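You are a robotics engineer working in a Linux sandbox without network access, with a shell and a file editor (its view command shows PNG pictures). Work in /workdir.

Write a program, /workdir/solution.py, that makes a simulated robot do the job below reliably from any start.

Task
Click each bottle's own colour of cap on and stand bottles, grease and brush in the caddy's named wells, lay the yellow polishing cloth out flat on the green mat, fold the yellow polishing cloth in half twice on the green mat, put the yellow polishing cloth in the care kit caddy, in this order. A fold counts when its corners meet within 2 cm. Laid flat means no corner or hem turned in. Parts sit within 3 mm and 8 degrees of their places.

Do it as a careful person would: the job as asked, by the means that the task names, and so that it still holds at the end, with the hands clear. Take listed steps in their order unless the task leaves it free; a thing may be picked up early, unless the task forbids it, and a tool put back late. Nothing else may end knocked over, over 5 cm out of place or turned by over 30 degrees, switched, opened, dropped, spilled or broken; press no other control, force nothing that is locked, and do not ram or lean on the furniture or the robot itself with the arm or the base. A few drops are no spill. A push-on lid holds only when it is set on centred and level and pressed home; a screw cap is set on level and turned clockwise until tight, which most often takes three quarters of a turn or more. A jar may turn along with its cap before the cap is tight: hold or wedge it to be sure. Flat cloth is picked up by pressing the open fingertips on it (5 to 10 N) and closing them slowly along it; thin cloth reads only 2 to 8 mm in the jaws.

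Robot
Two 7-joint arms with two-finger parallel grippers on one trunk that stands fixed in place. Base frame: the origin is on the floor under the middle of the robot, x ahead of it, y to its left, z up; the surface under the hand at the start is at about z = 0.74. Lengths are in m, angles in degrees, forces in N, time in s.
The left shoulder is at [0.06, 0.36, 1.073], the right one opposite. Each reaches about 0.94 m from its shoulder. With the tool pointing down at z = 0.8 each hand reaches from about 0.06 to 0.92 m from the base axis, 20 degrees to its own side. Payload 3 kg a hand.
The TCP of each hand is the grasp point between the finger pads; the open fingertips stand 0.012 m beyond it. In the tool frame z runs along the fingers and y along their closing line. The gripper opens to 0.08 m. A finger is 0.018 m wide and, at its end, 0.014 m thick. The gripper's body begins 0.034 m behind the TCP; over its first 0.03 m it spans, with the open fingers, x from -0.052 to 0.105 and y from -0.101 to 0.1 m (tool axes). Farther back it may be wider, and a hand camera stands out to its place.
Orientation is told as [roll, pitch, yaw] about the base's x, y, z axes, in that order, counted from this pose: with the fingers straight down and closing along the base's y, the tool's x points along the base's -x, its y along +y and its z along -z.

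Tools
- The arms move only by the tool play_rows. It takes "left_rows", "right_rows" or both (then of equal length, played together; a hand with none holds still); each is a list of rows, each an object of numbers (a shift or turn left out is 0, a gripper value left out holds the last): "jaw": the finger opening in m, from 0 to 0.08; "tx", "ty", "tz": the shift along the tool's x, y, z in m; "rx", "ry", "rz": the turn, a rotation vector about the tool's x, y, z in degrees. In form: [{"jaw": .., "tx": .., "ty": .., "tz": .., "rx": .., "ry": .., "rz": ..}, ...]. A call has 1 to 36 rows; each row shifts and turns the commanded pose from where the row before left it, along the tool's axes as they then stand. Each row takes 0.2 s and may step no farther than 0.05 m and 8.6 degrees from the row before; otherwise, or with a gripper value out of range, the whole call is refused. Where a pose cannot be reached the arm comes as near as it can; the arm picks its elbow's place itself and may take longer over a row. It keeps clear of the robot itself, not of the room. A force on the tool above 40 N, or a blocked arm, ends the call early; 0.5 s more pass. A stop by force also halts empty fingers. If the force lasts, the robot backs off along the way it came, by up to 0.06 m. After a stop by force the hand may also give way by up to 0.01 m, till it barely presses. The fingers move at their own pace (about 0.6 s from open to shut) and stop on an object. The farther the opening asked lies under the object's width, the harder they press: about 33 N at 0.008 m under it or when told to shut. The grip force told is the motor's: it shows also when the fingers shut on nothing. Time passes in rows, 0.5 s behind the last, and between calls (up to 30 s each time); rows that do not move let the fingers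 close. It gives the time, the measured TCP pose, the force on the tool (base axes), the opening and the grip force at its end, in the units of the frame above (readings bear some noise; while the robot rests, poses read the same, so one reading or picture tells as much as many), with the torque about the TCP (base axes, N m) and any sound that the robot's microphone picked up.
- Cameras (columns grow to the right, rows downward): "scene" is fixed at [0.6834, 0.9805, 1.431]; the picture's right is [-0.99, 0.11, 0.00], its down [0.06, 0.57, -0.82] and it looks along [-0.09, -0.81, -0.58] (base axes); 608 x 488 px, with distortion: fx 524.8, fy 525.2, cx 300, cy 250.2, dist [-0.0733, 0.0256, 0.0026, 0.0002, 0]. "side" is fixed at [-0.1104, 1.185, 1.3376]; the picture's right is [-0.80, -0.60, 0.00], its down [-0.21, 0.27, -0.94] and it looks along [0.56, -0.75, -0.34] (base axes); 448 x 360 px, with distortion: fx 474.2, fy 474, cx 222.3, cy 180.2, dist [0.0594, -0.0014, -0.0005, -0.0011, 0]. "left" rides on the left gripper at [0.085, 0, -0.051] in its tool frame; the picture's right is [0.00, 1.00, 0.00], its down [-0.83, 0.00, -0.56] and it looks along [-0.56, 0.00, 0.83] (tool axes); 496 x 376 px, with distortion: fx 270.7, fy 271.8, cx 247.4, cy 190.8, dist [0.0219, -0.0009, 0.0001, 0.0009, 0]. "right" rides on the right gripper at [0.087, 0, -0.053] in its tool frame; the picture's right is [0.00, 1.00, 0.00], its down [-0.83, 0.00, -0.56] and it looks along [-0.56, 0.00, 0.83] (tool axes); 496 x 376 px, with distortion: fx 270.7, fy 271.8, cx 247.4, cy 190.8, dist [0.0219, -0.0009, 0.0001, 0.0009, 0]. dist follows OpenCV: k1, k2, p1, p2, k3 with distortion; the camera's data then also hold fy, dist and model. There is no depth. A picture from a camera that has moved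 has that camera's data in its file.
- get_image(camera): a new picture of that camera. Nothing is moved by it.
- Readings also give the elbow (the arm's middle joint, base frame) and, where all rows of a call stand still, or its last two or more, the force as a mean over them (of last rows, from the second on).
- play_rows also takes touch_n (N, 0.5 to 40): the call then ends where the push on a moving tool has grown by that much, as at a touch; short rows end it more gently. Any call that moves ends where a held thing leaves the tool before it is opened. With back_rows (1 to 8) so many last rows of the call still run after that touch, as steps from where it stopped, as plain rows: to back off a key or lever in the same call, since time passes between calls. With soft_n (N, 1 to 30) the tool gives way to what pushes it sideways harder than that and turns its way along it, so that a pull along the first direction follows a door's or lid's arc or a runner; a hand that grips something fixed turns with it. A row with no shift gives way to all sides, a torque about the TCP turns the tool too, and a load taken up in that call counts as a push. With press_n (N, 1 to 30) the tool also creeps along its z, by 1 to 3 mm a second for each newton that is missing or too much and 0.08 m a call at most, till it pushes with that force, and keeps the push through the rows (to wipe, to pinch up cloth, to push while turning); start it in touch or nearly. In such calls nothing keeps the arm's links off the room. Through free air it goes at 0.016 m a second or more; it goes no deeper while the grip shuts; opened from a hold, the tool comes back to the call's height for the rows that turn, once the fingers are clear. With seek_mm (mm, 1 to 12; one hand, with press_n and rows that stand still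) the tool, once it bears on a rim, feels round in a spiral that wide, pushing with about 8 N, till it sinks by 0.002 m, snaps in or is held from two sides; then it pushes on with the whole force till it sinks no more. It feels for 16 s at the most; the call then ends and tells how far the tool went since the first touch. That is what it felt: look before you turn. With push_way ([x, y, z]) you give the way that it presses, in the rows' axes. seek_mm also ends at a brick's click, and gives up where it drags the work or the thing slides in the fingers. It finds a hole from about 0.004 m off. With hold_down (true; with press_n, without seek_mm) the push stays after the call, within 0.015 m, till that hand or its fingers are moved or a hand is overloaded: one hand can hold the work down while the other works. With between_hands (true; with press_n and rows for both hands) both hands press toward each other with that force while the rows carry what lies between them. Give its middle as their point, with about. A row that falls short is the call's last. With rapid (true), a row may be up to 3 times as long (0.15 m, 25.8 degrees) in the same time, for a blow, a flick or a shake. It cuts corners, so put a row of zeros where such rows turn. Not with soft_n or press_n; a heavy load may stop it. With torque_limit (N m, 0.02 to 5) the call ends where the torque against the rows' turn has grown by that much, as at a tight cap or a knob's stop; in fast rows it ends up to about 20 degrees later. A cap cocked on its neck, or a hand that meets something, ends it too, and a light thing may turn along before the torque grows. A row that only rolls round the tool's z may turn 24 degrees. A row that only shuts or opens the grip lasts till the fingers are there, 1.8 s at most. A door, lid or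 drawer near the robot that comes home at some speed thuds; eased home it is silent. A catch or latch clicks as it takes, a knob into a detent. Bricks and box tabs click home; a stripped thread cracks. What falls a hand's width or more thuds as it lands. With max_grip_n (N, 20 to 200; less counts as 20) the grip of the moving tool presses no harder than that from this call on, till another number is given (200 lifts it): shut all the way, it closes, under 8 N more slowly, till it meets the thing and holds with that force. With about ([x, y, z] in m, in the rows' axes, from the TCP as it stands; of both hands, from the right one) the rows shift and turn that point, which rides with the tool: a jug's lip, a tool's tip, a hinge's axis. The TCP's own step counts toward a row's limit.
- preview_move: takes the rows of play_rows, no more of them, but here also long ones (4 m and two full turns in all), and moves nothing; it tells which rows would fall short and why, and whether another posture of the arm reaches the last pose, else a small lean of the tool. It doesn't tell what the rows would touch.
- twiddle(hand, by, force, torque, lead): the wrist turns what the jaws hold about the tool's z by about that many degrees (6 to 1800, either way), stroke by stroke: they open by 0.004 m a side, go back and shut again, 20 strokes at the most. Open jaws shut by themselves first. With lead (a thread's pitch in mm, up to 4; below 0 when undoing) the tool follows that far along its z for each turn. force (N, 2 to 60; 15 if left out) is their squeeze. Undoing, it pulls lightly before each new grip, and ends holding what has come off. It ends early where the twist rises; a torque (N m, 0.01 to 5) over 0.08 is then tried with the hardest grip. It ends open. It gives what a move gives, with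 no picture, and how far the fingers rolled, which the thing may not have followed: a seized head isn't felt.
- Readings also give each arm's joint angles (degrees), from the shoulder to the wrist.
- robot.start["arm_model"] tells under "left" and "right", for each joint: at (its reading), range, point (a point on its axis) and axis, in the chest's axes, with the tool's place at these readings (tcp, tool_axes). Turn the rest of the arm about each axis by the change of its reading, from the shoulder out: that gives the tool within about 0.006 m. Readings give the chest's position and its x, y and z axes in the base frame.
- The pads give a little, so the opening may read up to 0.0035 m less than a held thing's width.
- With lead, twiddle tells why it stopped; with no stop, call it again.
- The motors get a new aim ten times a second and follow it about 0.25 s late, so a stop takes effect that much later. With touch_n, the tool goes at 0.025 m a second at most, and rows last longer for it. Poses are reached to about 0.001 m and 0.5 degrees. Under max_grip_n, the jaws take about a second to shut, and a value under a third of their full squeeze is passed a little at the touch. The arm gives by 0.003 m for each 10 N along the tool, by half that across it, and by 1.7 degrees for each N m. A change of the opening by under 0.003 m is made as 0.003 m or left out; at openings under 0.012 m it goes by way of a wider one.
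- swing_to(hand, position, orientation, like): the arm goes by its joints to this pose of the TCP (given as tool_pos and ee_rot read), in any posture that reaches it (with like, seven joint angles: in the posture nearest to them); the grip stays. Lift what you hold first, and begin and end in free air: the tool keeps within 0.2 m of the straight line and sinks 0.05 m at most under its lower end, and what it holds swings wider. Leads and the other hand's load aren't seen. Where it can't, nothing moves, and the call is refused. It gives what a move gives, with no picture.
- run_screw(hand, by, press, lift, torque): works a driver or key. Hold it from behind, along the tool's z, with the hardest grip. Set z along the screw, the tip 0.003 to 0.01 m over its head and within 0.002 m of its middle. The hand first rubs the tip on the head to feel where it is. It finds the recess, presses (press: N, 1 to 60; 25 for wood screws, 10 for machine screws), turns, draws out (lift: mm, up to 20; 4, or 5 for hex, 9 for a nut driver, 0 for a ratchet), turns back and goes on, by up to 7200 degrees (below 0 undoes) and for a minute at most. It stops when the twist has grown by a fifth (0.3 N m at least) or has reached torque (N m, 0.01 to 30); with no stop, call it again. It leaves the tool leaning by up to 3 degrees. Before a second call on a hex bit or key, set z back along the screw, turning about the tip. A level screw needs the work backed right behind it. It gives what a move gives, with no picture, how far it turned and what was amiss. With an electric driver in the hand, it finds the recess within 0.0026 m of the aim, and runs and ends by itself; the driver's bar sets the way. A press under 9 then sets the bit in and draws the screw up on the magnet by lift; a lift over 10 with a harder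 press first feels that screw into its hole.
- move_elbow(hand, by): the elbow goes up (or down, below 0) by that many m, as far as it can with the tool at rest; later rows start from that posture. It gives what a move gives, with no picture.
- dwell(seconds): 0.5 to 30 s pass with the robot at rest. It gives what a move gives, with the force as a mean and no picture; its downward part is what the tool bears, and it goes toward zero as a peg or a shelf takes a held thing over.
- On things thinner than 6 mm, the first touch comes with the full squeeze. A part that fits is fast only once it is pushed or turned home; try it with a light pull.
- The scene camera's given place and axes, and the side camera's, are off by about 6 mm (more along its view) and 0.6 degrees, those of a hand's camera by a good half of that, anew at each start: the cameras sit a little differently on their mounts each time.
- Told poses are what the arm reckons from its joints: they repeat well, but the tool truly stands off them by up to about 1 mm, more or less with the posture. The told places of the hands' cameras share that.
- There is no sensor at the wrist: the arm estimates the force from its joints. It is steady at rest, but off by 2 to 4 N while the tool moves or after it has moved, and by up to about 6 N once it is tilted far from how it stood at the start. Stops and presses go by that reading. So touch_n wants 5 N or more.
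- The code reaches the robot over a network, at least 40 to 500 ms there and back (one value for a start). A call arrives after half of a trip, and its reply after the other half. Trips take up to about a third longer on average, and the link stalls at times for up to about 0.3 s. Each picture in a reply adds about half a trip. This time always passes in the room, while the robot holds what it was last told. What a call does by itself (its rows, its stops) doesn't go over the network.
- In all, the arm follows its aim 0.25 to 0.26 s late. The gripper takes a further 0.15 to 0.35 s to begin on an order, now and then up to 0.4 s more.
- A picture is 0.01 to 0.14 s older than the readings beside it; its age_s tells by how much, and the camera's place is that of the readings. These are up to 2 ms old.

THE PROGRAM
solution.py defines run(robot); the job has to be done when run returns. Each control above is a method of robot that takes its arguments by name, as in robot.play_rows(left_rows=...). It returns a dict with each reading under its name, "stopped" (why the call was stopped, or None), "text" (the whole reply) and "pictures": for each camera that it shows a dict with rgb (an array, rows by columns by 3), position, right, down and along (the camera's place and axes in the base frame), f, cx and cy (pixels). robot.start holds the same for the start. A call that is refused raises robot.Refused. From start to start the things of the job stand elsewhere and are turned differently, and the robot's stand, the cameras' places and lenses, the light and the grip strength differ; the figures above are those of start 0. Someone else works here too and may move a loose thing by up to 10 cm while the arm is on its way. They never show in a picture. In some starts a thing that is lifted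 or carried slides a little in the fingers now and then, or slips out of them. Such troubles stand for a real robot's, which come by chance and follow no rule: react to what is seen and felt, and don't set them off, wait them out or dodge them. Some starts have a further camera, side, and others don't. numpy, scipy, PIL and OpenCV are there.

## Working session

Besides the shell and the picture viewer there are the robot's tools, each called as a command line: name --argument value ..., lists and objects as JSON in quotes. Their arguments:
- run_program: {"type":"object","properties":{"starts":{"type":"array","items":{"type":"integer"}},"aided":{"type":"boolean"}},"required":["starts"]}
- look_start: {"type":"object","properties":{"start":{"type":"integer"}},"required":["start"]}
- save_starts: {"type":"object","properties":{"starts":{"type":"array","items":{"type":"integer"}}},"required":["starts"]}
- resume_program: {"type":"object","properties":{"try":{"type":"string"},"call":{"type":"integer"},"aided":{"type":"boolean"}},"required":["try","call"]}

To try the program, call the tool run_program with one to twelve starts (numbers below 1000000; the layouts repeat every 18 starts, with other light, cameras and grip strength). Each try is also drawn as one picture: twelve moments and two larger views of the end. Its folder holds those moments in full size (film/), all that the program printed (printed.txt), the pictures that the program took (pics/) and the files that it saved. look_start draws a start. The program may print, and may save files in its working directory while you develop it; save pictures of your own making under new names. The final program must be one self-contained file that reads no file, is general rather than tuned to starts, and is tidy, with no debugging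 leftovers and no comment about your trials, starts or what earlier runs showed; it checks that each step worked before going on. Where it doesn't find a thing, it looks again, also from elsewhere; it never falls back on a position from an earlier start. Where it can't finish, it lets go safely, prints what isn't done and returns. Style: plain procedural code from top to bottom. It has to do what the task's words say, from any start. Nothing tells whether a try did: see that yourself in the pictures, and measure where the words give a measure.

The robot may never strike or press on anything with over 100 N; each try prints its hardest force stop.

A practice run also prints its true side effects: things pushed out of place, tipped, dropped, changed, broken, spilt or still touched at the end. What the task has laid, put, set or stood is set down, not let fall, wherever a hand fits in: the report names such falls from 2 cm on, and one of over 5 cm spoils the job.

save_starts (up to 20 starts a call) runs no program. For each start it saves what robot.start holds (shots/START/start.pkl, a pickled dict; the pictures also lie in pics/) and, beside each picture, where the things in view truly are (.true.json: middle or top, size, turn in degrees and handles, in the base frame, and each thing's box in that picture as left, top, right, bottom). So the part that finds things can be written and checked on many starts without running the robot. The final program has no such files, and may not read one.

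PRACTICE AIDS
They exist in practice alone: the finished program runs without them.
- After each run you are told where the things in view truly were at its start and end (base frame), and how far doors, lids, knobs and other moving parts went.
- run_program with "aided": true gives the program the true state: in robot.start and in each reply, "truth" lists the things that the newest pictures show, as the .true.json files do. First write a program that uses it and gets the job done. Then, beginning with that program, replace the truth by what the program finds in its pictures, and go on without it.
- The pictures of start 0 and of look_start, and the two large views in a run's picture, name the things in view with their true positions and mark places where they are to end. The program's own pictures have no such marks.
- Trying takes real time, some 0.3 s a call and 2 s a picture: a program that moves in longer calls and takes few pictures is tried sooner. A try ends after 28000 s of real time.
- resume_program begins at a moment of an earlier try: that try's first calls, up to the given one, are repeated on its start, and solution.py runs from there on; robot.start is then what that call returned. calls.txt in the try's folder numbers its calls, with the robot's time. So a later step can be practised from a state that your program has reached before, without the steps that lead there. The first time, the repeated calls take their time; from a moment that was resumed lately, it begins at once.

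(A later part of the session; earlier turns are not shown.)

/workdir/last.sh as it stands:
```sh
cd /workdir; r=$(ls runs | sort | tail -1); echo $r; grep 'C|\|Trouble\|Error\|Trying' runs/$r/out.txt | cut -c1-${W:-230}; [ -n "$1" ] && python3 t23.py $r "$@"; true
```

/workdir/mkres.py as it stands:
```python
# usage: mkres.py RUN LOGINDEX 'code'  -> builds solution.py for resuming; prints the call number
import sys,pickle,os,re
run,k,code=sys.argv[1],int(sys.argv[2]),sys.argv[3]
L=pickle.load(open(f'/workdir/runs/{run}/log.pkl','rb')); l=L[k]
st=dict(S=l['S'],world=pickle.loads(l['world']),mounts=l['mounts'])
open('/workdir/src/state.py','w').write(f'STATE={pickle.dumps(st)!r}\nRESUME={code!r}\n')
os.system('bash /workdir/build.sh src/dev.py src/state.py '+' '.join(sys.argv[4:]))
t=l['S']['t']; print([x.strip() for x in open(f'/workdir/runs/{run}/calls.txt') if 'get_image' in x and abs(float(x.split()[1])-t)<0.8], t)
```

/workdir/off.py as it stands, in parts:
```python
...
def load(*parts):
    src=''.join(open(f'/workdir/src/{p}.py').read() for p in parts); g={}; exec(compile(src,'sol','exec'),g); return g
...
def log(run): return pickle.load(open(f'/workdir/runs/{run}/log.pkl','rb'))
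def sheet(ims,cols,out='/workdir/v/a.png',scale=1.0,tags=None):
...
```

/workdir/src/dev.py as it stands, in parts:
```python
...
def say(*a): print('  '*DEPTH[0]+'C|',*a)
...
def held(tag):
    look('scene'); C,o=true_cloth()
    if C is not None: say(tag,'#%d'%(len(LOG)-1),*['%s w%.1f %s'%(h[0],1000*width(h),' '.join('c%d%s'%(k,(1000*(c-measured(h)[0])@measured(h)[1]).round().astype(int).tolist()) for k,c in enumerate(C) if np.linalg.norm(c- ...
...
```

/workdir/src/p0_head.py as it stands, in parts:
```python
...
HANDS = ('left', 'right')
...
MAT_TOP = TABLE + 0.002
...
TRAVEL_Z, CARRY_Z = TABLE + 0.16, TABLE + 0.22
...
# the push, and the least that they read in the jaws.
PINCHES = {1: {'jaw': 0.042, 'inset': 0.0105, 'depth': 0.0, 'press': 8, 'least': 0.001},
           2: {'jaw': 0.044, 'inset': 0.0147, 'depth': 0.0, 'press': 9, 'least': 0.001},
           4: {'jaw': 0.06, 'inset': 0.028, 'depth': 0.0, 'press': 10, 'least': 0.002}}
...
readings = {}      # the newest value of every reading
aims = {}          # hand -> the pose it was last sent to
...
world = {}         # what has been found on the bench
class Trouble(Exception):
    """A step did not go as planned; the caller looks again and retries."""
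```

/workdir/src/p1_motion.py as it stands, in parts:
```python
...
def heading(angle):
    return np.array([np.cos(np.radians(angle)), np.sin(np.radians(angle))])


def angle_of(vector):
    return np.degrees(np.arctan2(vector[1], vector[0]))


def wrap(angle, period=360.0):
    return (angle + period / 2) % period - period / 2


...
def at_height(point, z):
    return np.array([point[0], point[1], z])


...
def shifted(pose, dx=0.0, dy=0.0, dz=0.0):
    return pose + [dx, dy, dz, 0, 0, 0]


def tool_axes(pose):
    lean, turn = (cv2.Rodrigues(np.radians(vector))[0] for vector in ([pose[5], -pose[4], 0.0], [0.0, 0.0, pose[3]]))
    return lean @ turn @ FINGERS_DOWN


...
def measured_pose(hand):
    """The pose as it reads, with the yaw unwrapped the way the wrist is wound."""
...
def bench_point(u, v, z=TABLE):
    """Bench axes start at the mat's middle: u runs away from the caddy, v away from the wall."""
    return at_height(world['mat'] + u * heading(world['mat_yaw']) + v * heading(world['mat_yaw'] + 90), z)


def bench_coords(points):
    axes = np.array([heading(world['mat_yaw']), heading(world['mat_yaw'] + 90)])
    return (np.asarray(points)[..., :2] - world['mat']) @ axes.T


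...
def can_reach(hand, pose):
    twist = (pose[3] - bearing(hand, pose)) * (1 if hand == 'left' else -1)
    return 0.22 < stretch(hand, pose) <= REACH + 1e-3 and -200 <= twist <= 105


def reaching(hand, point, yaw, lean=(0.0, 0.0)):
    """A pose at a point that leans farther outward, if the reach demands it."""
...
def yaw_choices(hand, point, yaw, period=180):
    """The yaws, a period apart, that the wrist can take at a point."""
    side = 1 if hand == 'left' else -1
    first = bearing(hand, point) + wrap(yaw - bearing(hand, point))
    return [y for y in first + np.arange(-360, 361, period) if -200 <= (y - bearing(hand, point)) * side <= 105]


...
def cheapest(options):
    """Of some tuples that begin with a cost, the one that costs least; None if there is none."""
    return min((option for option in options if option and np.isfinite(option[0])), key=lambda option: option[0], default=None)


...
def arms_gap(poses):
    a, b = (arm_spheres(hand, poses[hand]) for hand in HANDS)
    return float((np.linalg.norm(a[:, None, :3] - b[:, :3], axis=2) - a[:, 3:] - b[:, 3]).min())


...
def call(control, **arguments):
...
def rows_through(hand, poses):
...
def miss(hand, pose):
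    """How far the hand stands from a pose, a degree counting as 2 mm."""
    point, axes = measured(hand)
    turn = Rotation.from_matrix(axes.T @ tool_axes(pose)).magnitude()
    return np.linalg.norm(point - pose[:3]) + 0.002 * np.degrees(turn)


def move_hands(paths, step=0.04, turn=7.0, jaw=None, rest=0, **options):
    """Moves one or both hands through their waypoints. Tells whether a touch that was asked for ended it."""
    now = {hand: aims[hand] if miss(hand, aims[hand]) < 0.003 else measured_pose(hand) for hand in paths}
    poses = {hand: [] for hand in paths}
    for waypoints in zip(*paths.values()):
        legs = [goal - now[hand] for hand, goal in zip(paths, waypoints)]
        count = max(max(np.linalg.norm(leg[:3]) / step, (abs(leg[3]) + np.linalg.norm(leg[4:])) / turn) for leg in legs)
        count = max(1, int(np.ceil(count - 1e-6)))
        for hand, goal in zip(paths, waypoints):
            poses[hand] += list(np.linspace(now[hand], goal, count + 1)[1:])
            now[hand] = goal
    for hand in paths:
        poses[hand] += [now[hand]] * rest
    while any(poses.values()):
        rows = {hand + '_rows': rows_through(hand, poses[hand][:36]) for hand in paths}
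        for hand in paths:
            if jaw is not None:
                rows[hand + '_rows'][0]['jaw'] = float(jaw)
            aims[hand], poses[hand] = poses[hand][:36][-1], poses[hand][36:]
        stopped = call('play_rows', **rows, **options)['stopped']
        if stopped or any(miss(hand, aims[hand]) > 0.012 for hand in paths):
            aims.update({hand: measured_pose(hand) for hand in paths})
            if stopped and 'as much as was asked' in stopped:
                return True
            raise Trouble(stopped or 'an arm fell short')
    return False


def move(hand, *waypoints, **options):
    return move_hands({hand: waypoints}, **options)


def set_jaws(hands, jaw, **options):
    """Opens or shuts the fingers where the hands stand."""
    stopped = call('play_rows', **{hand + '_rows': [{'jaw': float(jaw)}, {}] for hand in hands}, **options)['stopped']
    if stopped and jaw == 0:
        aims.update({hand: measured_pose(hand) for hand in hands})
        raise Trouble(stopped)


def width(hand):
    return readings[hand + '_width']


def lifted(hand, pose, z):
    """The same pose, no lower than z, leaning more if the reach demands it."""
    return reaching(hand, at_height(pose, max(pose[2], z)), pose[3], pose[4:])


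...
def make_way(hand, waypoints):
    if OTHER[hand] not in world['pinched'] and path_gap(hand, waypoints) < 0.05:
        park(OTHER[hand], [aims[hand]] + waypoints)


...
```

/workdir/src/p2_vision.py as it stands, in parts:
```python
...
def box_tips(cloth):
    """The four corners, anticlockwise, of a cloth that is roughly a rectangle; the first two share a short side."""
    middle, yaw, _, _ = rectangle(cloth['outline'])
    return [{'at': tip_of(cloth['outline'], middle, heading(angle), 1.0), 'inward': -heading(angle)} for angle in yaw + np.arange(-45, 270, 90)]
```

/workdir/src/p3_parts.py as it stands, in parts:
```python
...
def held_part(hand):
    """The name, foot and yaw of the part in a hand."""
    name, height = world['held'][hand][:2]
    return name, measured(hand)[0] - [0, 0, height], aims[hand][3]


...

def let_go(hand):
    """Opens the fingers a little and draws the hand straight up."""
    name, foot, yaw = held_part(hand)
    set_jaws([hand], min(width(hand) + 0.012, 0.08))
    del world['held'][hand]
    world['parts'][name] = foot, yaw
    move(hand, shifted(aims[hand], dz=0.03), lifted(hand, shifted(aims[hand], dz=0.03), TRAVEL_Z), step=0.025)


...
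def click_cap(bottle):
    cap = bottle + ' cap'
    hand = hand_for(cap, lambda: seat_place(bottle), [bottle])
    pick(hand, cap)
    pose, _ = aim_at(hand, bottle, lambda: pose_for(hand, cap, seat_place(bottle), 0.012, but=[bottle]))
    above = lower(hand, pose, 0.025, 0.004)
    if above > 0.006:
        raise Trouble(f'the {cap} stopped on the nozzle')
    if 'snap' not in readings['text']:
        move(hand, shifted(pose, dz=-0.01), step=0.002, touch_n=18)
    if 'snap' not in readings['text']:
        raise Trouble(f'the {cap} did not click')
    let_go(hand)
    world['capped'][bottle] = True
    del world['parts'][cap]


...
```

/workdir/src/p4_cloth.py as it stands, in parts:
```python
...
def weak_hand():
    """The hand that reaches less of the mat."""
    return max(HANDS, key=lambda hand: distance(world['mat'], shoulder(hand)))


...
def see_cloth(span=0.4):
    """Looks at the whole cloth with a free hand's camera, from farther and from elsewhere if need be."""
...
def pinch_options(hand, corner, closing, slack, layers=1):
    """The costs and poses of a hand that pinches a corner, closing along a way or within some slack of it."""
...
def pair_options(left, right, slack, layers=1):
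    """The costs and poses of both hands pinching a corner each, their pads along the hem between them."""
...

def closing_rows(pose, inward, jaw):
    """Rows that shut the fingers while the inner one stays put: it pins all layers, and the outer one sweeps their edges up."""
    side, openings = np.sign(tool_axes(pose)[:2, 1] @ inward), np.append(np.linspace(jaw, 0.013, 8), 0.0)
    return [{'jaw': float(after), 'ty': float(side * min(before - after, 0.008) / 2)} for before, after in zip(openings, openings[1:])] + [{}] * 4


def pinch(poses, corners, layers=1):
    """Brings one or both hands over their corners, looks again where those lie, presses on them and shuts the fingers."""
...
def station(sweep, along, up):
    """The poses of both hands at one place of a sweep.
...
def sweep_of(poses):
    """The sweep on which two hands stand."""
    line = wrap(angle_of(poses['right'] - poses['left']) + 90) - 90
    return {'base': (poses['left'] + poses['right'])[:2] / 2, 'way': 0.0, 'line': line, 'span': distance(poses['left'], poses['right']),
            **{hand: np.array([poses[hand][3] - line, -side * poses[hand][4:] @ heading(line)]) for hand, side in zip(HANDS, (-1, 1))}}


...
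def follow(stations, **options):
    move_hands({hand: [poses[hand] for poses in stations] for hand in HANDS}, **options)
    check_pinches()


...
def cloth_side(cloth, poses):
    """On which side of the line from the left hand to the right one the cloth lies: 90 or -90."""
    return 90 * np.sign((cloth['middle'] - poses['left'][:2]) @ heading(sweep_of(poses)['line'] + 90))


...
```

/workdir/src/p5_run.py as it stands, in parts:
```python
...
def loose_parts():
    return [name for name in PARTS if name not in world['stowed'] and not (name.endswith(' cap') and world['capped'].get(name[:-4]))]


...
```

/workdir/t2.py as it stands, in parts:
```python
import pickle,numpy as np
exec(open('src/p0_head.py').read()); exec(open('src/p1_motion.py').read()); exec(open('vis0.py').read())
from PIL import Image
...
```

View /workdir/v/a.png

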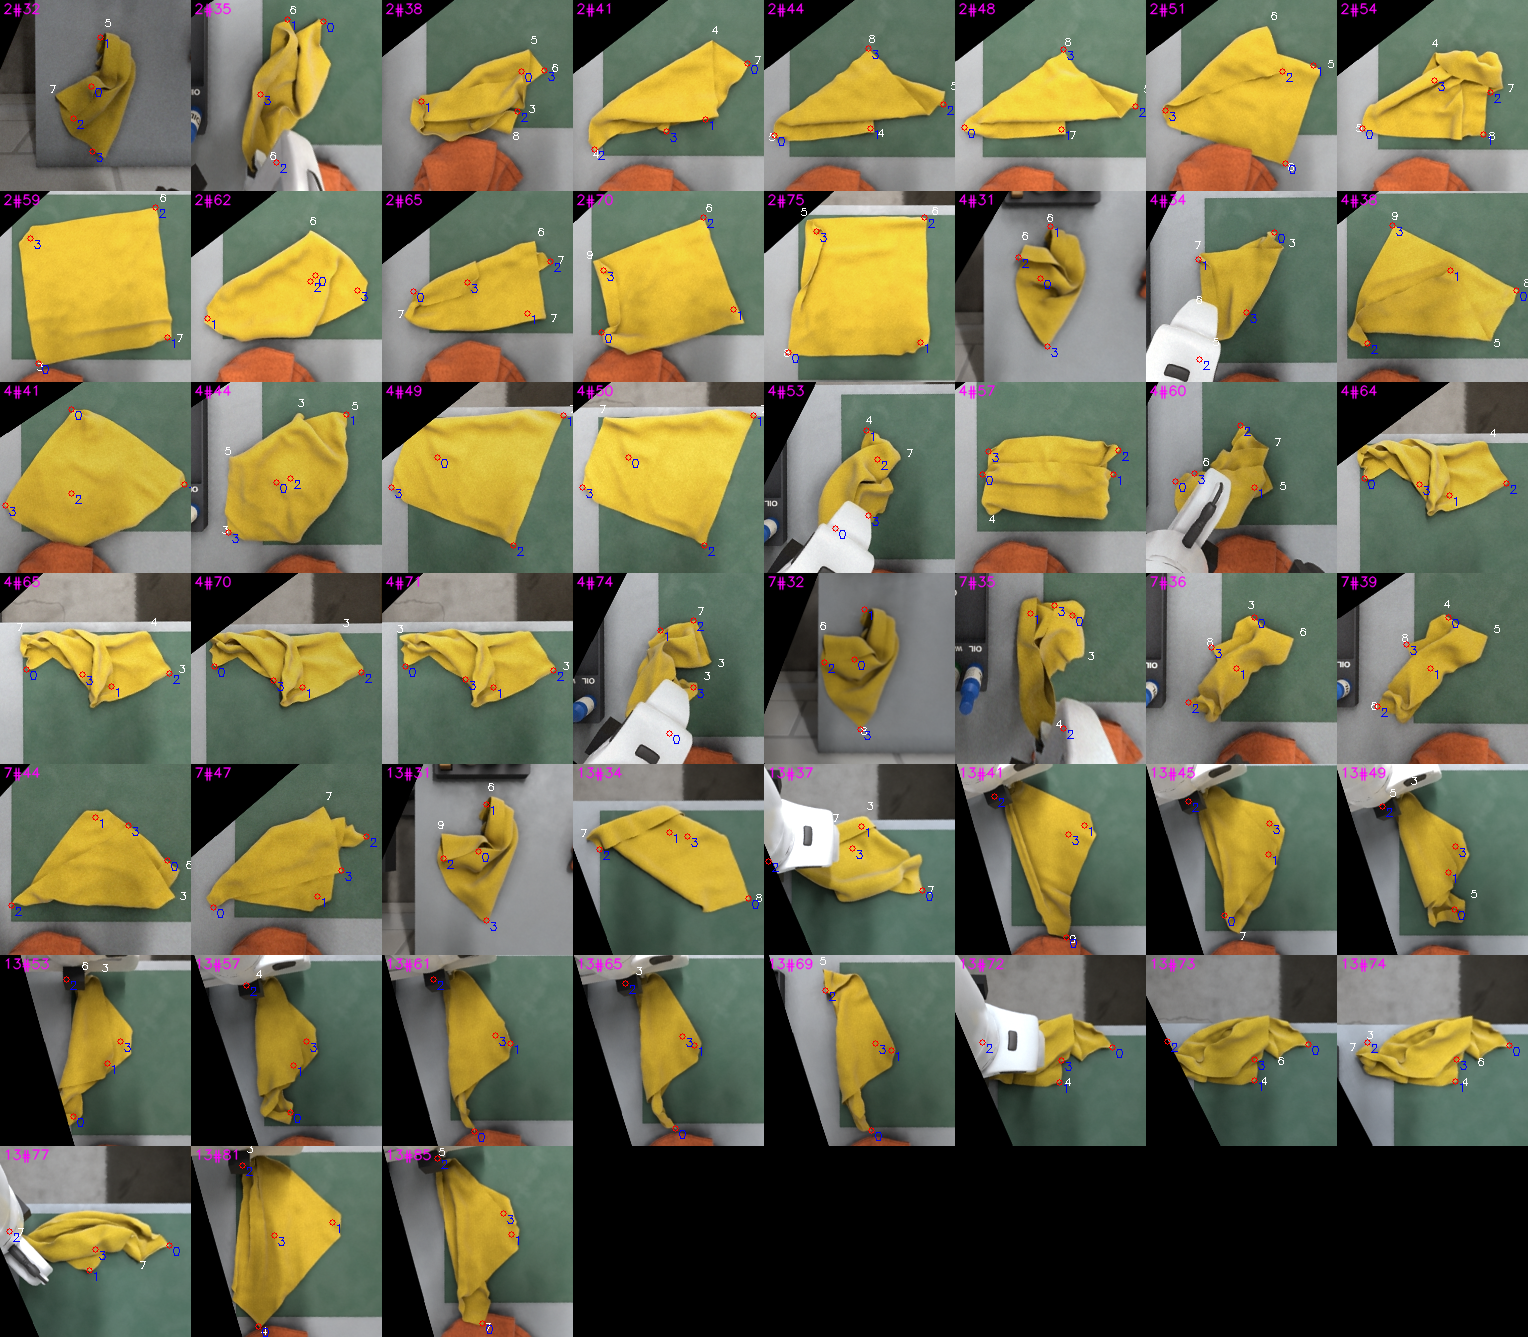

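```bash
cd /workdir && grep -h "C| pinch" runs/0[2-5]*/out.txt | sed 's/ *C| pinch //' | grep -E "w(1|2)\.[0-9]" | cut -c1-90 | awk 'NR%2==1' | head -50; grep -h "C| see" runs/050_*/out.txt | awk '{print $3,$4}' | awk -F'[# t]' '$2<36 && $2>29' | head -12 | tr '\n' ' '
```

```text
#13 l w2.0 c0@126
#4 l w2.0 c1@7 r w2.0 c2@7
#3 l w3.2 c2[14, 0, -9] c3[8, 0, 2] r w2.0 
#4 l w2.9 c3[41, 26, 4]
#43 l w3.2 c2[-18, -20, -1] r w2.8 
#51 l w3.2 c2[-18, -20, -1] r w2.4 c0[-7, -3, 13]
#79 l w2.8 c2[-7, 7, 29] r w2.8 c0[29, 29, 30]
#87 l w2.8 c2[-13, -2, 8] r w3.2 c0[-19, 14, -8]
#40 l w2.7 c2[-32, 4, 22]
#47 l w0.0 c3[-8, 0, 14] r w2.7 c0[13, 0, 11]
#53 l w1.8 c0[-4, 0, 15]
#61 l w2.4 c1[2, 0, 9]
#73 l w3.0 c2[-12, 1, 14] r w2.4 c3[-11, 0, 13]
#36 l w1.8 c0[26, -12, 50] r w2.3 c2[21, 0, 4]
#47 l w1.8 c1[-10, 0, 2] r w2.6 
#68 l w2.6  r w3.4 
#46 l w2.6 c0[31, 3, 12]
#49 l w2.6 c3[-11, -16, 43] r w3.1 c1[21, 21, 40]
#59 l w0.0 c1[-41, -9, 26] r w2.6 c2[24, 23, 3]
#31 t200 #34 t237 #32 t267 #35 t306 #31 t198 #34 t233 #32 t194 #35 t228 #35 t252 #31 t229 
```

```bash
cd /workdir && cat dry.py t22.py; grep -n "def " src/exp.py | head -30; cat t23.py
```

```text
# kinematic dry run
from off import *
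G=load(*all_parts()); globals().update(G)
def setup(s):
    st=pickle.load(open(f'shots/{s}/start.pkl','rb')); readings.update(st); world.clear(); T=start_truth(s)+start_truth(s+18)
    world.update(shoulders={hand: np.array(st['arm_model'][hand]['point'][0]) for hand in HANDS},parts={}, held={}, pinched=set(), leading=[], spines=[], capped={'oil':1,'wash':1}, stowed=set(WELLS))
    G['measured_pose']=measured_pose; G['measured']=measured; G['width']=width; aims.update({hand: measured_pose(hand) for hand in HANDS}); mounts.clear(); G['hiding']=hiding
    class R: start=st
    G['robot']=R; find_bench()
    for c in('left','right'): note_heaps(prepared(st['pictures'][c],c))
    t=[t for t in T if t['name']=='care kit caddy' and 'centre' in t][0]; world['caddy']=np.r_[t['centre'][:2],t['yaw']+180]
    t=[t for t in T if t['name']=='green mat'][0]; world['mat']=np.array(t['top'][:2]); world['mat_yaw']=t['yaw']-90
    for n in WELLS: world['parts'][n]=well_place(n)
    world['heaps']['yellow'][:]=0
    G.update(measured=lambda h:(aims[h][:3],tool_axes(aims[h])),width=lambda h:0.0035,hiding=lambda v,*a:v); return T
STRETCH=[0.24]; VERB=[0]
def fake_move(paths,step=0.04,turn=7.0,jaw=None,rest=0,**o):
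    import traceback
    pts=clutter('yellow','orange'); now=dict(aims); worst=[1,1,0]
    if o.get('touch_n')==5 and len(world['pinched'])==2 and len(paths)==1:
        h=list(paths)[0]; g=paths[h][-1]; p=aims[OTHER[h]][:2]+STRETCH[0]*unit((g-aims[OTHER[h]])[:2]); paths={h:[make_pose(at_height(p,g[2]),g[3],g[4:])]}
    elif o.get('touch_n')==5:
        paths={h:[make_pose(at_height(p[-1],max(p[-1][2],0.756)),p[-1][3],p[-1][4:])] for h,p in paths.items()}
    for wp in zip(*paths.values()):
        for f in np.linspace(0,1,8)[1:]:
            P=dict(now); P.update({h:now[h]+f*(g-now[h]) for h,g in zip(paths,wp)})
            worst[0]=min(worst[0],arms_gap(P))
            for h in paths:
                worst[1]=min(worst[1],room_gap(P[h],0.03,pts),1 if wrist_clears(h,P[h],pts) else -1)
                worst[2]=max(worst[2],np.linalg.norm(wrist_of(h,P[h][:3],tool_axes(P[h]))-shoulder(h))-REACH)
        now.update(zip(paths,wp))
    aims.update(now); who=[f.name for f in traceback.extract_stack()[-5:-1] if f.name not in('move','<module>')]
    if worst[0]<0.012 or worst[1]<0.002 or worst[2]>0.006 or VERB[0]: print('    ',who[-2:],list(paths),'arms %.3f room %.3f over %.3f'%tuple(worst), *( [show(h) for h in paths] ))
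    return 'touch_n' in o
def show(h): p=aims[h]; return '%s(%.3f,%.3f,%.3f y%.0f l%.0f)'%(h[0],*bench_coords(p),p[2],p[3]-world['mat_yaw'],np.linalg.norm(p[4:]))
def polygon(uv):
    P=np.array([bench_point(*p)[:2] for p in uv]); out=np.concatenate([np.linspace(a,b,max(2,round(distance(a,b)/0.002)),endpoint=False) for a,b in zip(P,np.roll(P,-1,0))])
    return {'outline':out,'whole':True,'area':cv2.contourArea(P.astype(np.float32)),'corners':find_corners(out,np.ones(len(out),bool)),'middle':P.mean(0)}
CL=[None]
G.update(move_hands=fake_move,set_jaws=lambda *a,**k:None,width=lambda h:0.002,raise_elbow=lambda h:None,look=lambda h:{'at':aims[h][:3]},corner_again=lambda v,c,e:c['at'],find_cloth=lambda v:CL[0],note_heaps=lambda v:None,hiding=lambda v,*a:v,
         miss=lambda h,p:np.abs(aims[h]-p).max(),measured=lambda h:(aims[h][:3],tool_axes(aims[h])))
STANDS={'A':4,'B':1,'C':7,'D':8,'E':13}

def fake_call(control,**a):
    if a.get('press_n'):
        for h in HANDS:
            if h+'_rows' in a: aims[h]=shifted(aims[h],*0.01*tool_axes(aims[h])[:,2])
    return {'stopped':None}
_mp=G['measured_pose']
def arm(): G.update(call=fake_call,measured_pose=lambda h:aims[h],search=lambda *a:None)
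from dry import *
import sys
def sw(s): return 'base %s way %.0f line %.0f span %.3f L%s R%s'%(bench_coords(s['base']).round(3),s['way']-world['mat_yaw'],s['line']-world['mat_yaw'],s['span'],s['left'],s['right'])
_ps=G['plan_sweep']; LAST=[None]
def ps(*a,**k):
    t=time.time(); r=_ps(*a,**k); LAST[0]=r; print('     plan',sw(r),'gap %.3f'%min(arms_gap(station(r,*p)) for p in a[1]),'lean',[round(max(np.linalg.norm(station(r,*p)[h][4:]) for p in a[1])) for h in HANDS],'%.1fs'%(time.time()-t)); return r
G['plan_sweep']=ps
_p=G['pinch']
def pn(*a): _p(*a); print('     pinch',[show(h) for h in a[0]])
G['pinch']=pn
G['lower_corner']=lambda h,near,out,way: near+0.008*out
DONE=[0]; _olc=G['on_lower_corners']
def olc(s,l): r=_olc(s,l); DONE[0]=1; LAST[0]=r; return r
G['on_lower_corners']=olc
_lo=G['lay_over']
def lo(s,l): DONE[0]=0; _lo(s,l); print('     fold',sw(LAST[0]),show('left'),show('right'))
G['lay_over']=lo
def rect(s,a,b,w):
    P=[bench_coords(s['base']+x*heading(s['way'])+y*heading(s['way']+90)) for x,y in((a,-w),(b,-w),(b,w),(a,w))]; world['cloth']=bench_point(*np.mean(P,0))[:2]; return polygon(P)
for n in sys.argv[1]:
    setup(STANDS[n]); arm(); print('==',n,weak_hand()); t0=time.time()
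    try:
        world['cloth']=bench_point(-0.42,-0.3)[:2]
        CL[0]=polygon([(-0.424,-0.441),(-0.36,-0.36),(-0.369,-0.22),(-0.414,-0.199),(-0.479,-0.278)])
        take_one_corner(see_cloth()); print('  laid',show('left'),show('right'),list(world['pinched']))
        if not world['pinched']:
            a=bench_coords(holding_spot()); m=bench_coords(world['cloth']); d=unit(m-a); e=np.array([-d[1],d[0]])
            CL[0]=polygon([a,a+0.26*d-0.07*e,a+0.33*d,a+0.26*d+0.07*e]); c=cheapest((distance(c['at'],bench_point(*(a+0.33*d))),c) for c in CL[0]['corners'])[1]
            for k in CL[0]['corners']: k['quality']=1.0*(k is c)
            take_one_corner(see_cloth()); print('  laid',show('left'),show('right'),list(world['pinched']))
        if not world['pinched']:
            a=bench_coords(holding_spot()); m=bench_coords(world['cloth']); d=unit(m-a); e=np.array([-d[1],d[0]])
            CL[0]=polygon([a,a+0.26*d-0.07*e,a+0.33*d,a+0.26*d+0.07*e])
            for k in CL[0]['corners']: k['quality']=1.0
            take_one_corner(see_cloth()); print('  laid',show('left'),show('right'),list(world['pinched']))
        a=bench_coords(aims[weak_hand()]); m=bench_coords(world['cloth']); d=unit(m-a); e=np.array([-d[1],d[0]])
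        CL[0]=polygon([a,a+0.26*d-0.07*e,a+0.35*d,a+0.26*d+0.07*e]); STRETCH[0]=0.31
        for c in CL[0]['corners']: c['quality']*=0.2
        take_second_corner(see_cloth()); print('  two',show('left'),show('right'),list(world['pinched']))
        a=bench_coords(aims[weak_hand()]); b=bench_coords(aims[OTHER[weak_hand()]]); d=unit(b-a); e=unit(bench_coords(world['cloth'])-(a+b)/2)
        P=[a,a+0.2*d+0.17*e,a+0.31*d+0.01*e]
        CL[0]=polygon(P if d[0]*e[1]-d[1]*e[0]>0 else P[::-1]); STRETCH[0]=0.26
        take_second_corner(see_cloth()); print('  two',list(world['pinched']))
        CL[0]=rect(LAST[0],-0.135,0.135,0.135); print('  relay',take_both_corners(see_cloth()))
        CL[0]=rect(LAST[0],-0.135,0.135,0.135); print('  fold1',lies_flat(CL[0])); fold(1)
        CL[0]=rect(LAST[0],-0.0,0.135,0.135); print('  turn'); turn_strip(); print('    ',show(strong_hand()))
        CL[0]=rect(LAST[0],0.2-0.27,0.2,0.0675); STRETCH[0]=0.117; print('  fold2'); fold(2)
        CL[0]=rect(LAST[0],-0.0,0.135,0.0675); print('  stow'); stow_cloth(); print('    ',show(strong_hand()))
    except Trouble as e: print('  TROUBLE',e)
    print('  time',round(time.time()-t0,1))
2:def tc(cam='scene'):
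4:def bc(p): return np.round([*bench_coords(p),p[2]-MAT_TOP],3).tolist()
5:def tell(tag,cams=('scene',)):
11:def raw_pinch(hand,point,closing,jaw=0.04,force=5,slack=0,press=7):
18:def bpose(hand,u,v,up): return reaching(hand,bench_point(u,v,MAT_TOP+up),aims[hand][3])
19:def both(path,us,**o): move_hands({h:[bpose(h,us[h],v,up) for v,up in path] for h in HANDS},**o)
20:def take_side(sign,a=0.004,b=0.01,jaw=0.04):
25:def let(hands,cams=HANDS):
28:def relay(sign,shake=False):
36:def exp2():
38:def overview(tag):
40:def fold1(sign,short=0.014,peak=0.11):
48:def exp3():
50:def trial(hand,k,j,a,b,turn=0,jaw=0.04,press=7,grip=40):
61:def exp4():
66:def touch_at(hand,point,closing,jaw=0.04):
70:def shut(hands,press=7,grip=20):
73:def take_side(sign,a=0.002,b=0.009,jaw=0.04):
79:def midfold1(sign,b=0.012,jaw=0.04):
86:def midfold2(sign,jaw=0.04,press=8):
92:def exp5():
94:def trial2(tag,pt,closing,jaw,press,lift=0.03):
97:def exp6():
106:def stow(sign,a=0.012,jaw=0.05,press=10):
115:def exp7():
117:def fold5(sign,us,x0,short=0.014,taut=True,leans=None):
119:    def P(h,x,z,du=0):
122:    def go(path,**o): move_hands({h:[P(h,x,z) for x,z in path] for h in HANDS},**o)
134:def turn_strip(to=(-0.135,0.0)):
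142:def exp8():
from off import *
import sys
G=load(*all_parts()); globals().update(G)
L=log(sys.argv[1]); idx=[int(a) for a in sys.argv[2].split(',')] if ',' in sys.argv[2] else range(*map(int,sys.argv[2].split(':')))
ims=[];tags=[]
for k in idx:
    if k>=len(L): break
    l=L[k]; v=restore(G,l); im=np.clip(v['rgb'],0,255).astype(np.uint8).copy()
    t=[t for t in (l['truth'] or []) if t['name']=='yellow polishing cloth']
    if t and 'own_corners' in t[0]:
        for j,c in enumerate(t[0]['own_corners']):
            p=project(v,np.array(c)); cv2.circle(im,tuple(int(x) for x in p),4,(255,0,0),1); cv2.putText(im,str(j),(int(p[0])+4,int(p[1])),0,0.45,(0,0,255),1)
    if l['cam']=='scene': im=cv2.resize(im[60:436,60:556],(496,376))
    ims.append(im); tags.append(f"{k} {l['cam']} {l['by'][-2] if l['by'][-1] in('look_at',) else l['by'][-1]}")
sheet(ims,int(sys.argv[3]) if len(sys.argv)>3 else 4,scale=float(sys.argv[4]) if len(sys.argv)>4 else 0.8,tags=tags)
```

```bash
cd /workdir && cp -r src src_bak4 && sed -n 66,79p src/exp.py && grep -n -A22 "^def pinch(" src_bak2/p4_cloth.py | cut -c1-200; grep -n "lies_open\|own_corners" -r runs/050_start2/printed.txt | head -3; python3 - <<'E'
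import pickle
L=pickle.load(open('/workdir/runs/050_start2/log.pkl','rb'))
for t in L[59]['truth']:
    if 'cloth' in t['name'] or 'mat' in t['name']: print(t)
E
```

```text
def touch_at(hand,point,closing,jaw=0.04):
    opt=pinch_pose(hand,point,closing,0) or pinch_pose(hand,point,closing,45); pose=opt[1]
    travel(hand,shifted(pose,dz=0.08),jaw=jaw); come_over(hand,pose,0.02)
    move(hand,shifted(pose,dz=-0.008),step=0.002,touch_n=5); world['pinched'][hand]=1
def shut(hands,press=7,grip=20):
    call('play_rows',**{h+'_rows':[{},{},{},{'jaw':0.0},{}] for h in hands},max_grip_n=grip,press_n=press); aims.update({h:measured_pose(h) for h in hands})
    print('   shut',[(h,width(h),round(aims[h][2],4),readings[h+'_force'],round(aims[h][3]-world['mat_yaw']),round(np.linalg.norm(aims[h][4:]))) for h in hands])
def take_side(sign,a=0.002,b=0.009,jaw=0.04):
    C,_=tc(); two=sorted(sorted(C,key=lambda c:-sign*bench_coords(c)[1])[:2],key=lambda c:bench_coords(c)[0])
    along=unit((two[1]-two[0])[:2]); inw=np.array([-along[1],along[0]]); inw*=np.sign(inw@(C.mean(0)-two[0])[:2])
    for h,c,s in zip(('right','left'),two,(1,-1)): touch_at(h,c[:2]+a*inw+s*b*along,angle_of(inw),jaw)
    shut(HANDS); C,_=tc()
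    return C,two,along,inw
def midfold1(sign,b=0.012,jaw=0.04):
81:def pinch(poses, corners, layers=1):
82-    """Brings one or both hands over their corners, looks again where those lie, presses on them and shuts the fingers."""
83-    starts = {}
84-    for hand in sorted(poses, key=lambda hand: hand != weak_hand()):
85-        pose, corner = poses[hand], corners[hand]
86-        above = shifted(pose, dz=0.1)
87-        aside = shifted(above, *0.07 * unit((pose - aims[OTHER[hand]])[:2]))
88-        travel(hand, aside if world['pinched'] and can_reach(hand, aside) else above, jaw=PINCHES[layers]['jaw'])
89-        world['pinched'].add(hand)
90-        move(hand, above)
91-        pose = shifted(pose, *(corner_again(look(hand), corner, world['eye']) - corner['at']))
92-        starts[hand] = shifted(pose, *-0.012 * tool_axes(pose)[:, 2])
93-    move_hands({hand: [shifted(pose, dz=0.03), pose] for hand, pose in starts.items()}, step=0.015)
94-    rows = {hand + '_rows': [{}] * 7 + closing_rows(poses[hand], corners[hand]['inward'], PINCHES[layers]['jaw']) for hand in poses}
95-    stopped = call('play_rows', **rows, press_n=PINCHES[layers]['press'], max_grip_n=20)['stopped']
96-    aims.update({hand: measured_pose(hand) for hand in poses})
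97-    if stopped:
98-        raise Trouble(stopped)
99-    check_pinches(poses)
100-    move_hands({hand: [shifted(aims[hand], dz=0.04)] for hand in poses}, step=0.02, rest=1)
101-    check_pinches(poses, layers)
102-
103-
{'name': 'yellow polishing cloth', 'centre': [0.683, 0.328, 0.744], 'corners': [[0.519, 0.284, 0.751], [0.712, 0.141, 0.741], [0.856, 0.357, 0.743], [0.658, 0.52, 0.743]], 'top_z': 0.755, 'own_corners': [[0.712, 0.141, 0.741], [0.856, 0.357, 0.743], [0.658, 0.52, 0.743], [0.528, 0.304, 0.743]], 'lies_open': 0.95}
{'name': 'green mat', 'top': [0.709, 0.38, 0.742], 'size': [0.325, 0.44], 'yaw': 135.0}
```

```bash
cd /workdir && python3 - <<'E'
from off import *
L=log('050_start2')
ims=[cv2.imread(f'/workdir/start0/pics/000_{c}.png')[...,::-1] for c in ('scene','side')]
sheet(ims,2)
E
```

```text
(no output)
```

View /workdir/v/a.png

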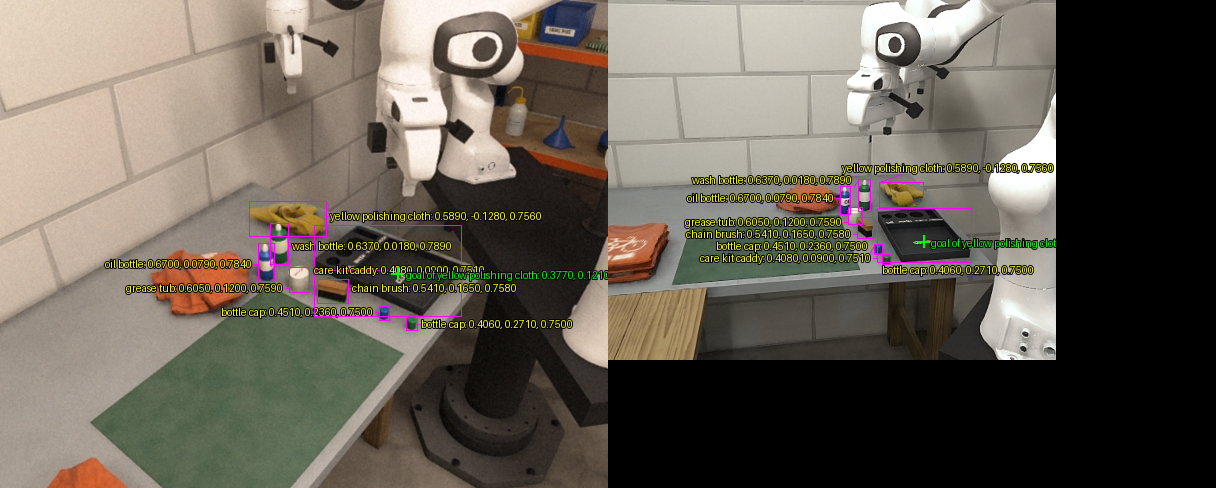

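```bash
cd /workdir && python3 - <<'E'
import re
p='src/p1_motion.py'; s=open(p).read()
old=s[s.index("        stopped = call('play_rows', **rows, **options)['stopped']\n"):s.index("def move(hand")]
new='''        stopped = call('play_rows', **rows, **options)['stopped']
        if not stopped and astray(paths) and 'out of reach' not in readings['text']:
            stopped = call('play_rows', **{hand + '_rows': rows_through(hand, [aims[hand]]) for hand in paths})['stopped']
        if stopped or astray(paths):
            aims.update({hand: measured_pose(hand) for hand in paths})
            if stopped and 'as much as was asked' in stopped:
                return True
            raise Trouble(stopped or 'an arm fell short')
    return False


def astray(hands):
    return any(miss(hand, aims[hand]) > 0.012 for hand in hands)


'''
s=s.replace(old,new); open(p,'w').write(s)
p='src/p3_parts.py'; s=open(p).read()
s=s.replace('''    let_go(hand)
    world['capped'][bottle] = True
    del world['parts'][cap]
''','''    world['capped'][bottle] = True
    let_go(hand)
''')
s=s.replace('''    name, foot, yaw = held_part(hand)
    set_jaws([hand], min(width(hand) + 0.012, 0.08))
    del world['held'][hand]
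    world['parts'][name] = foot, yaw
''','''    name, foot, yaw = held_part(hand)
    set_jaws([hand], min(width(hand) + 0.012, 0.08))
    del world['held'][hand]
    if name in loose_parts():
        world['parts'][name] = foot, yaw
''')
open(p,'w').write(s)
p='src/p4_cloth.py'; s=open(p).read()
old=s[s.index("def closing_rows("):s.index("def pinch(")]
new='''def closing_rows(pose, inward, layers):
    """Rows that shut the fingers. On folded cloth the inner one stays put: it pins all layers, and the outer one sweeps their edges up."""
    if layers == 1:
        return [{'jaw': 0.0}, {}]
    side, openings = np.sign(tool_axes(pose)[:2, 1] @ inward), np.append(np.linspace(PINCHES[layers]['jaw'], 0.013, 8), 0.0)
    return [{'jaw': float(after), 'ty': float(side * min(before - after, 0.008) / 2)} for before, after in zip(openings, openings[1:])] + [{}] * 4


'''
s=s.replace(old,new).replace("corners[hand]['inward'], PINCHES[layers]['jaw']) for hand in poses}","corners[hand]['inward'], layers) for hand in poses}")
open(p,'w').write(s)
E
sed -i "s/1: {'jaw': 0.042, 'inset': 0.0105/1: {'jaw': 0.04, 'inset': 0.0105/" src/p0_head.py
cat > src/exp4.py <<'E'

DEEP=np.array([(-0.23,0.3),(-0.23,0.12),(-0.16,0.05),(0.09,0.035),(0.125,0.022)])
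def hem_pair(cloth,out):
    tips=box_tips(cloth); two=sorted(tips,key=lambda t:-bench_coords(t['at'])@out)[:2]
    return cheapest((c,p,{'left':l,'right':r}) for l,r in (two,two[::-1]) for c,p in pair_options(l,r,0))
def carry(sweep,place):
    now=sweep_of(aims); goal={**sweep,'base':sweep['base']+place[0]*heading(sweep['way']),'way':0.0}
    follow([station({k:now[k]+s*(goal[k]-now[k]) for k in now},0.0,up*place[1]) for s,up in ((0.1,0.4),(0.25,0.7),(0.45,0.95),(0.6,1.0),(0.8,1.0),(1.0,1.0))],step=0.025,rest=2)
def relay(out,path,jaw=0.018,fwd=0):
    cloth=see_cloth(); best=hem_pair(cloth,np.array(out)); say('relay',out,'gap %.3f'%arms_gap(best[1]))
    pinch(*best[1:]); now=sweep_of(aims); line=now['line']+wrap(world['mat_yaw']+180-now['line'])
    sweep={**now,'line':line,'way':world['mat_yaw']-90,'base':bench_point(-0.075,0.0)[:2]}
    for h in HANDS: sweep[h]=np.array([sweep[h][0]+wrap(0,180),0.0])
    sts=[station(sweep,*p) for p in path]; say('side',cloth_side(cloth,aims),'span %.3f'%now['span'],'gaps',[round(arms_gap(s),3) for s in sts],[all(can_reach(h,s[h]) for s in sts) for h in HANDS],sweep['left'],sweep['right'])
    carry(sweep,path[0]); follow(sts[1:2],step=0.02); held('over'); follow(sts[2:],step=0.015)
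    move_hands({h:[shifted(aims[h],*fwd*heading(sweep['way']))] for h in HANDS},jaw=jaw,rest=2)
    move_hands({h:[shifted(aims[h],dz=0.05),lifted(h,aims[h],TRAVEL_Z)] for h in HANDS},step=0.02); world['pinched'].clear(); world['cloth']=sweep['base']
def ex1():
    world['cloth']=bench_point(-0.07,0.0)[:2]
    relay((0,-1),DEEP,0.04); relay((0,1),DEEP,0.04); see_cloth()
E
python3 mkres.py 021_start1 11 'ex1()' src/exp4.py; ls runs/021_start1; head -3 runs/021_start1/calls.txt
```

```text
['341 767.0 s get_image', '342 767.4 s get_image'] 766.8
calls.pkl
calls.txt
film
film.png
log.pkl
out.txt
pics
printed.txt
solution.py
1 2.0 s play_rows
2 2.3 s get_image
3 7.0 s play_rows
```

resume_program --try "021_start1" --call 342 --aided true

```text
start 1: the program ran to its end; ended at 867 s after 44 calls; force stops 0; side effects: none; picture: runs/051_start1/film.png
truly, at the start (base frame, m): oil bottle middle [0.608, 0.11, 0.784], turned -133.0 degrees; wash bottle middle [0.654, 0.0, 0.789], turned 94.0 degrees; grease tub middle [0.544, 0.149, 0.759], turned -122.0 degrees; chain brush middle [0.477, 0.229, 0.758], turned -60.0 degrees; bottle cap middle [0.408, 0.288, 0.75], turned -146.0 degrees; bottle cap middle [0.438, 0.323, 0.75], turned 42.0 degrees; yellow polishing cloth middle [0.632, -0.114, 0.755], its own corners [[0.617, -0.138, 0.741], [0.556, -0.068, 0.741], [0.617, -0.172, 0.759], [0.7, -0.228, 0.741]], 28% lying open; green mat top [0.709, 0.38, 0.742], turned 135.0 degrees; care kit caddy top [0.377, 0.121, 0.744], turned -135.0 degrees; care kit caddy middle [0.408, 0.09, 0.751], turned -135.0 degrees; orange t-shirt middle [0.799, 0.089, 0.762], its own corners (two of the hem, then the upper outer ends) [[0.818, 0.141, 0.743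], [0.8, 0.082, 0.742], [0.732, 0.11, 0.741], [0.911, 0.039, 0.741]], the middle of its top edge [0.792, 0.032, 0.742], 22% lying open
truly, at the end (base frame, m): oil bottle middle [0.524, 0.071, 0.788], turned -133.0 degrees; wash bottle middle [0.493, 0.039, 0.793], turned 104.0 degrees; grease tub middle [0.46, 0.007, 0.763], turned -92.0 degrees; chain brush middle [0.429, -0.026, 0.762], turned -135.0 degrees; bottle cap middle [0.524, 0.071, 0.826], turned -167.0 degrees; bottle cap middle [0.493, 0.039, 0.836], turned 12.0 degrees; yellow polishing cloth middle [0.663, 0.309, 0.744], its own corners [[0.848, 0.315, 0.757], [0.666, 0.503, 0.743], [0.473, 0.307, 0.743], [0.654, 0.145, 0.754]], 94% lying open; green mat top [0.709, 0.38, 0.742], turned 135.0 degrees; care kit caddy top [0.377, 0.121, 0.744], turned -135.0 degrees; orange t-shirt middle [0.799, 0.09, 0.762], its own corners (two of the hem, then the upper outer ends) [[0.818, 0.141, 0.743], [0.8, 0.082, 0.742], [0.732, 0.11, 0.741], [0.911, 0.039, 0.741]], the middle of its top edge [0.792, 0.032, 0.742], 22% lying open
```

```bash
cd /workdir && bash last.sh 0:14 5 0.62
```

```text
051_start1
C| see #0 t769 open 0.95 area 1.00 box 0.281x0.274 gaps [245, 366, 263, 272, 376, 270] corners q0.82:2@5 q0.67:1@6 q0.68:0@14 q0.58:3@3
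C| relay (0, -1) gap 0.033
C| again right #1 moved [3. 2.] true [[-0.0, -0.0, 8.0]]
C| again left #2 moved [ 5. -0.] true [[-2.0, -1.0, 8.0]]
C| pinch #3 l w2.0 c1[-6, 1, -3] r w2.0 c2[10, 0, 1]
C| side -90.0 span 0.249 gaps [-0.004, 0.013, 0.015, 0.023, 0.032] [True, True] [180.29388488   0.        ] [180.11118281   0.        ]
C| over #4 l w2.0 c1[-6, 0, -3] r w2.0 c2[10, 1, 3]
C| see #5 t817 open 0.99 area 1.05 box 0.283x0.281 gaps [274, 389, 268, 272, 380, 273] corners q0.79:2@5 q0.90:1@3 q0.37:0@5 q0.77:3@1
C| relay (0, 1) gap 0.035
C| again right #6 moved [-3. -0.] true [[0.0, 1.0, 1.0]]
C| again left #7 moved [ 2. -0.] true [[-2.0, -3.0, 3.0]]
C| pinch #8 l w2.6 c0[-9, 1, 13] r w2.0 c3[12, 1, 12]
C| side 90.0 span 0.247 gaps [-0.005, 0.012, 0.013, 0.022, 0.031] [True, True] [180.56975492   0.        ] [180.68577233   0.        ]
C| over #9 l w2.6 c0[-9, 1, 13] r w2.0 c3[12, 0, 12]
C| see #11 t866 open 0.94 area 1.00 box 0.280x0.269 gaps [262, 375, 258, 275, 358, 243] corners q0.52:- q0.86:0@6 q0.89:1@2 q0.61:2@2
```

View /workdir/v/a.png

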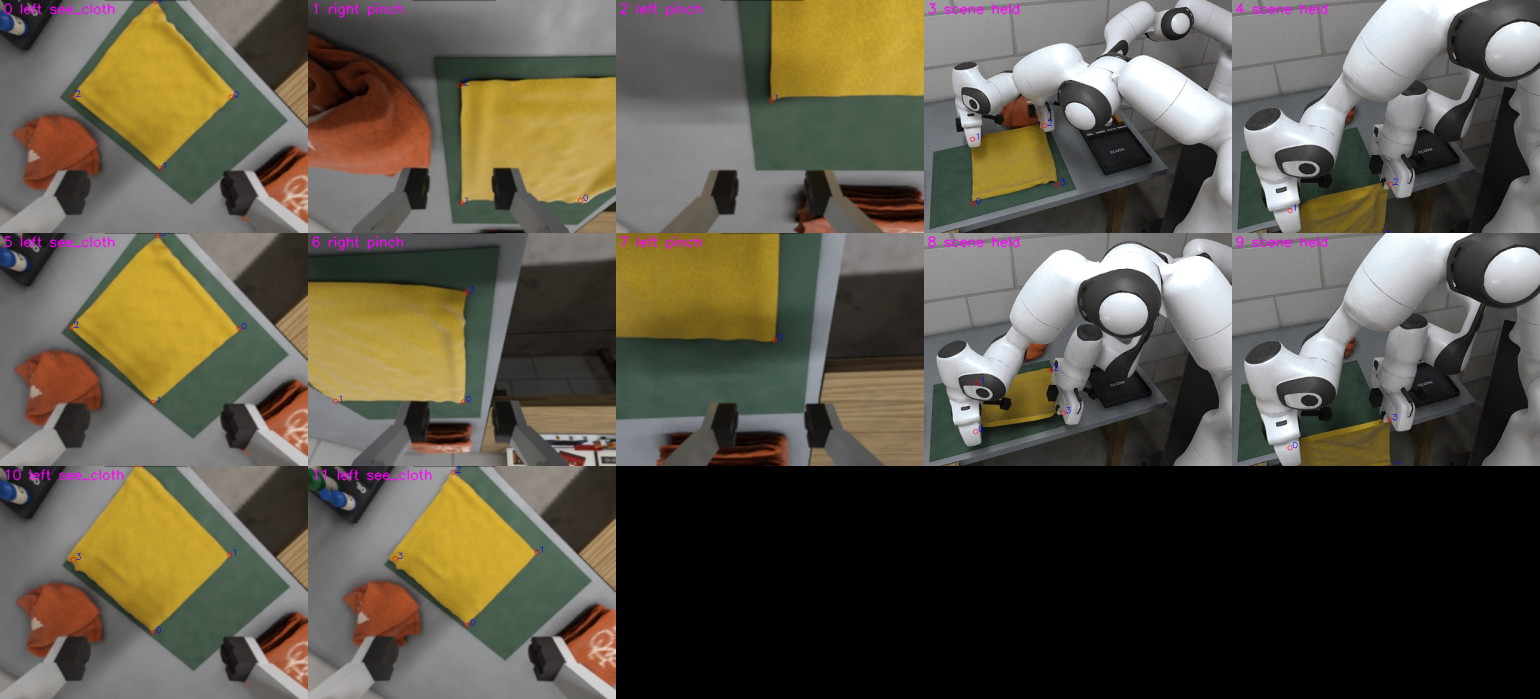

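```bash
cd /workdir && cat >> src/exp4.py <<'E'
def ex2():
    cloth=see_cloth(); hand=weak_hand(); corner=min(cloth['corners'],key=lambda c:bench_coords(c['at'])[1])
    _,pose=cheapest(pinch_options(hand,corner,angle_of(corner['inward']),15)); pinch({hand:pose},{hand:corner})
    y0=aims[hand][3]; off=angle_of(corner['inward'])-y0; say('yaw',y0-world['mat_yaw'],'inward',angle_of(corner['inward'])-world['mat_yaw'])
    P=lambda u,v,up,y:reaching(hand,bench_point(u,v,MAT_TOP+up),y)
    move(hand,reaching(hand,at_height(aims[hand],MAT_TOP+0.48),y0),step=0.025)
    for turn in (0,180,90,270):
        y=yaw_choices(hand,bench_point(-0.2,0),world['mat_yaw']+90+turn-off,360)
        if not y: say('no yaw',turn); continue
        y=y[0]; path=[P(-0.27,0.22,0.44,y),P(-0.2,0.23,0.3,y),P(-0.19,0.23,0.12,y),P(-0.19,0.16,0.05,y),P(-0.21,-0.1,0.035,y),P(-0.22,-0.14,0.025,y)]
        make_way(hand,path); move(hand,path[0],step=0.025,rest=3); held('hung %d'%turn); move(hand,*path[1:3],step=0.025); move(hand,*path[3:],step=0.015)
        world['cloth']=bench_point(-0.18,0.05)[:2]; see_cloth(); make_way(hand,path); move(hand,P(-0.24,0.0,0.44,y),step=0.025)
E
python3 mkres.py 050_start2 32 'ex2()' src/exp4.py
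```

```text
['140 267.2 s get_image'] 267.0
```

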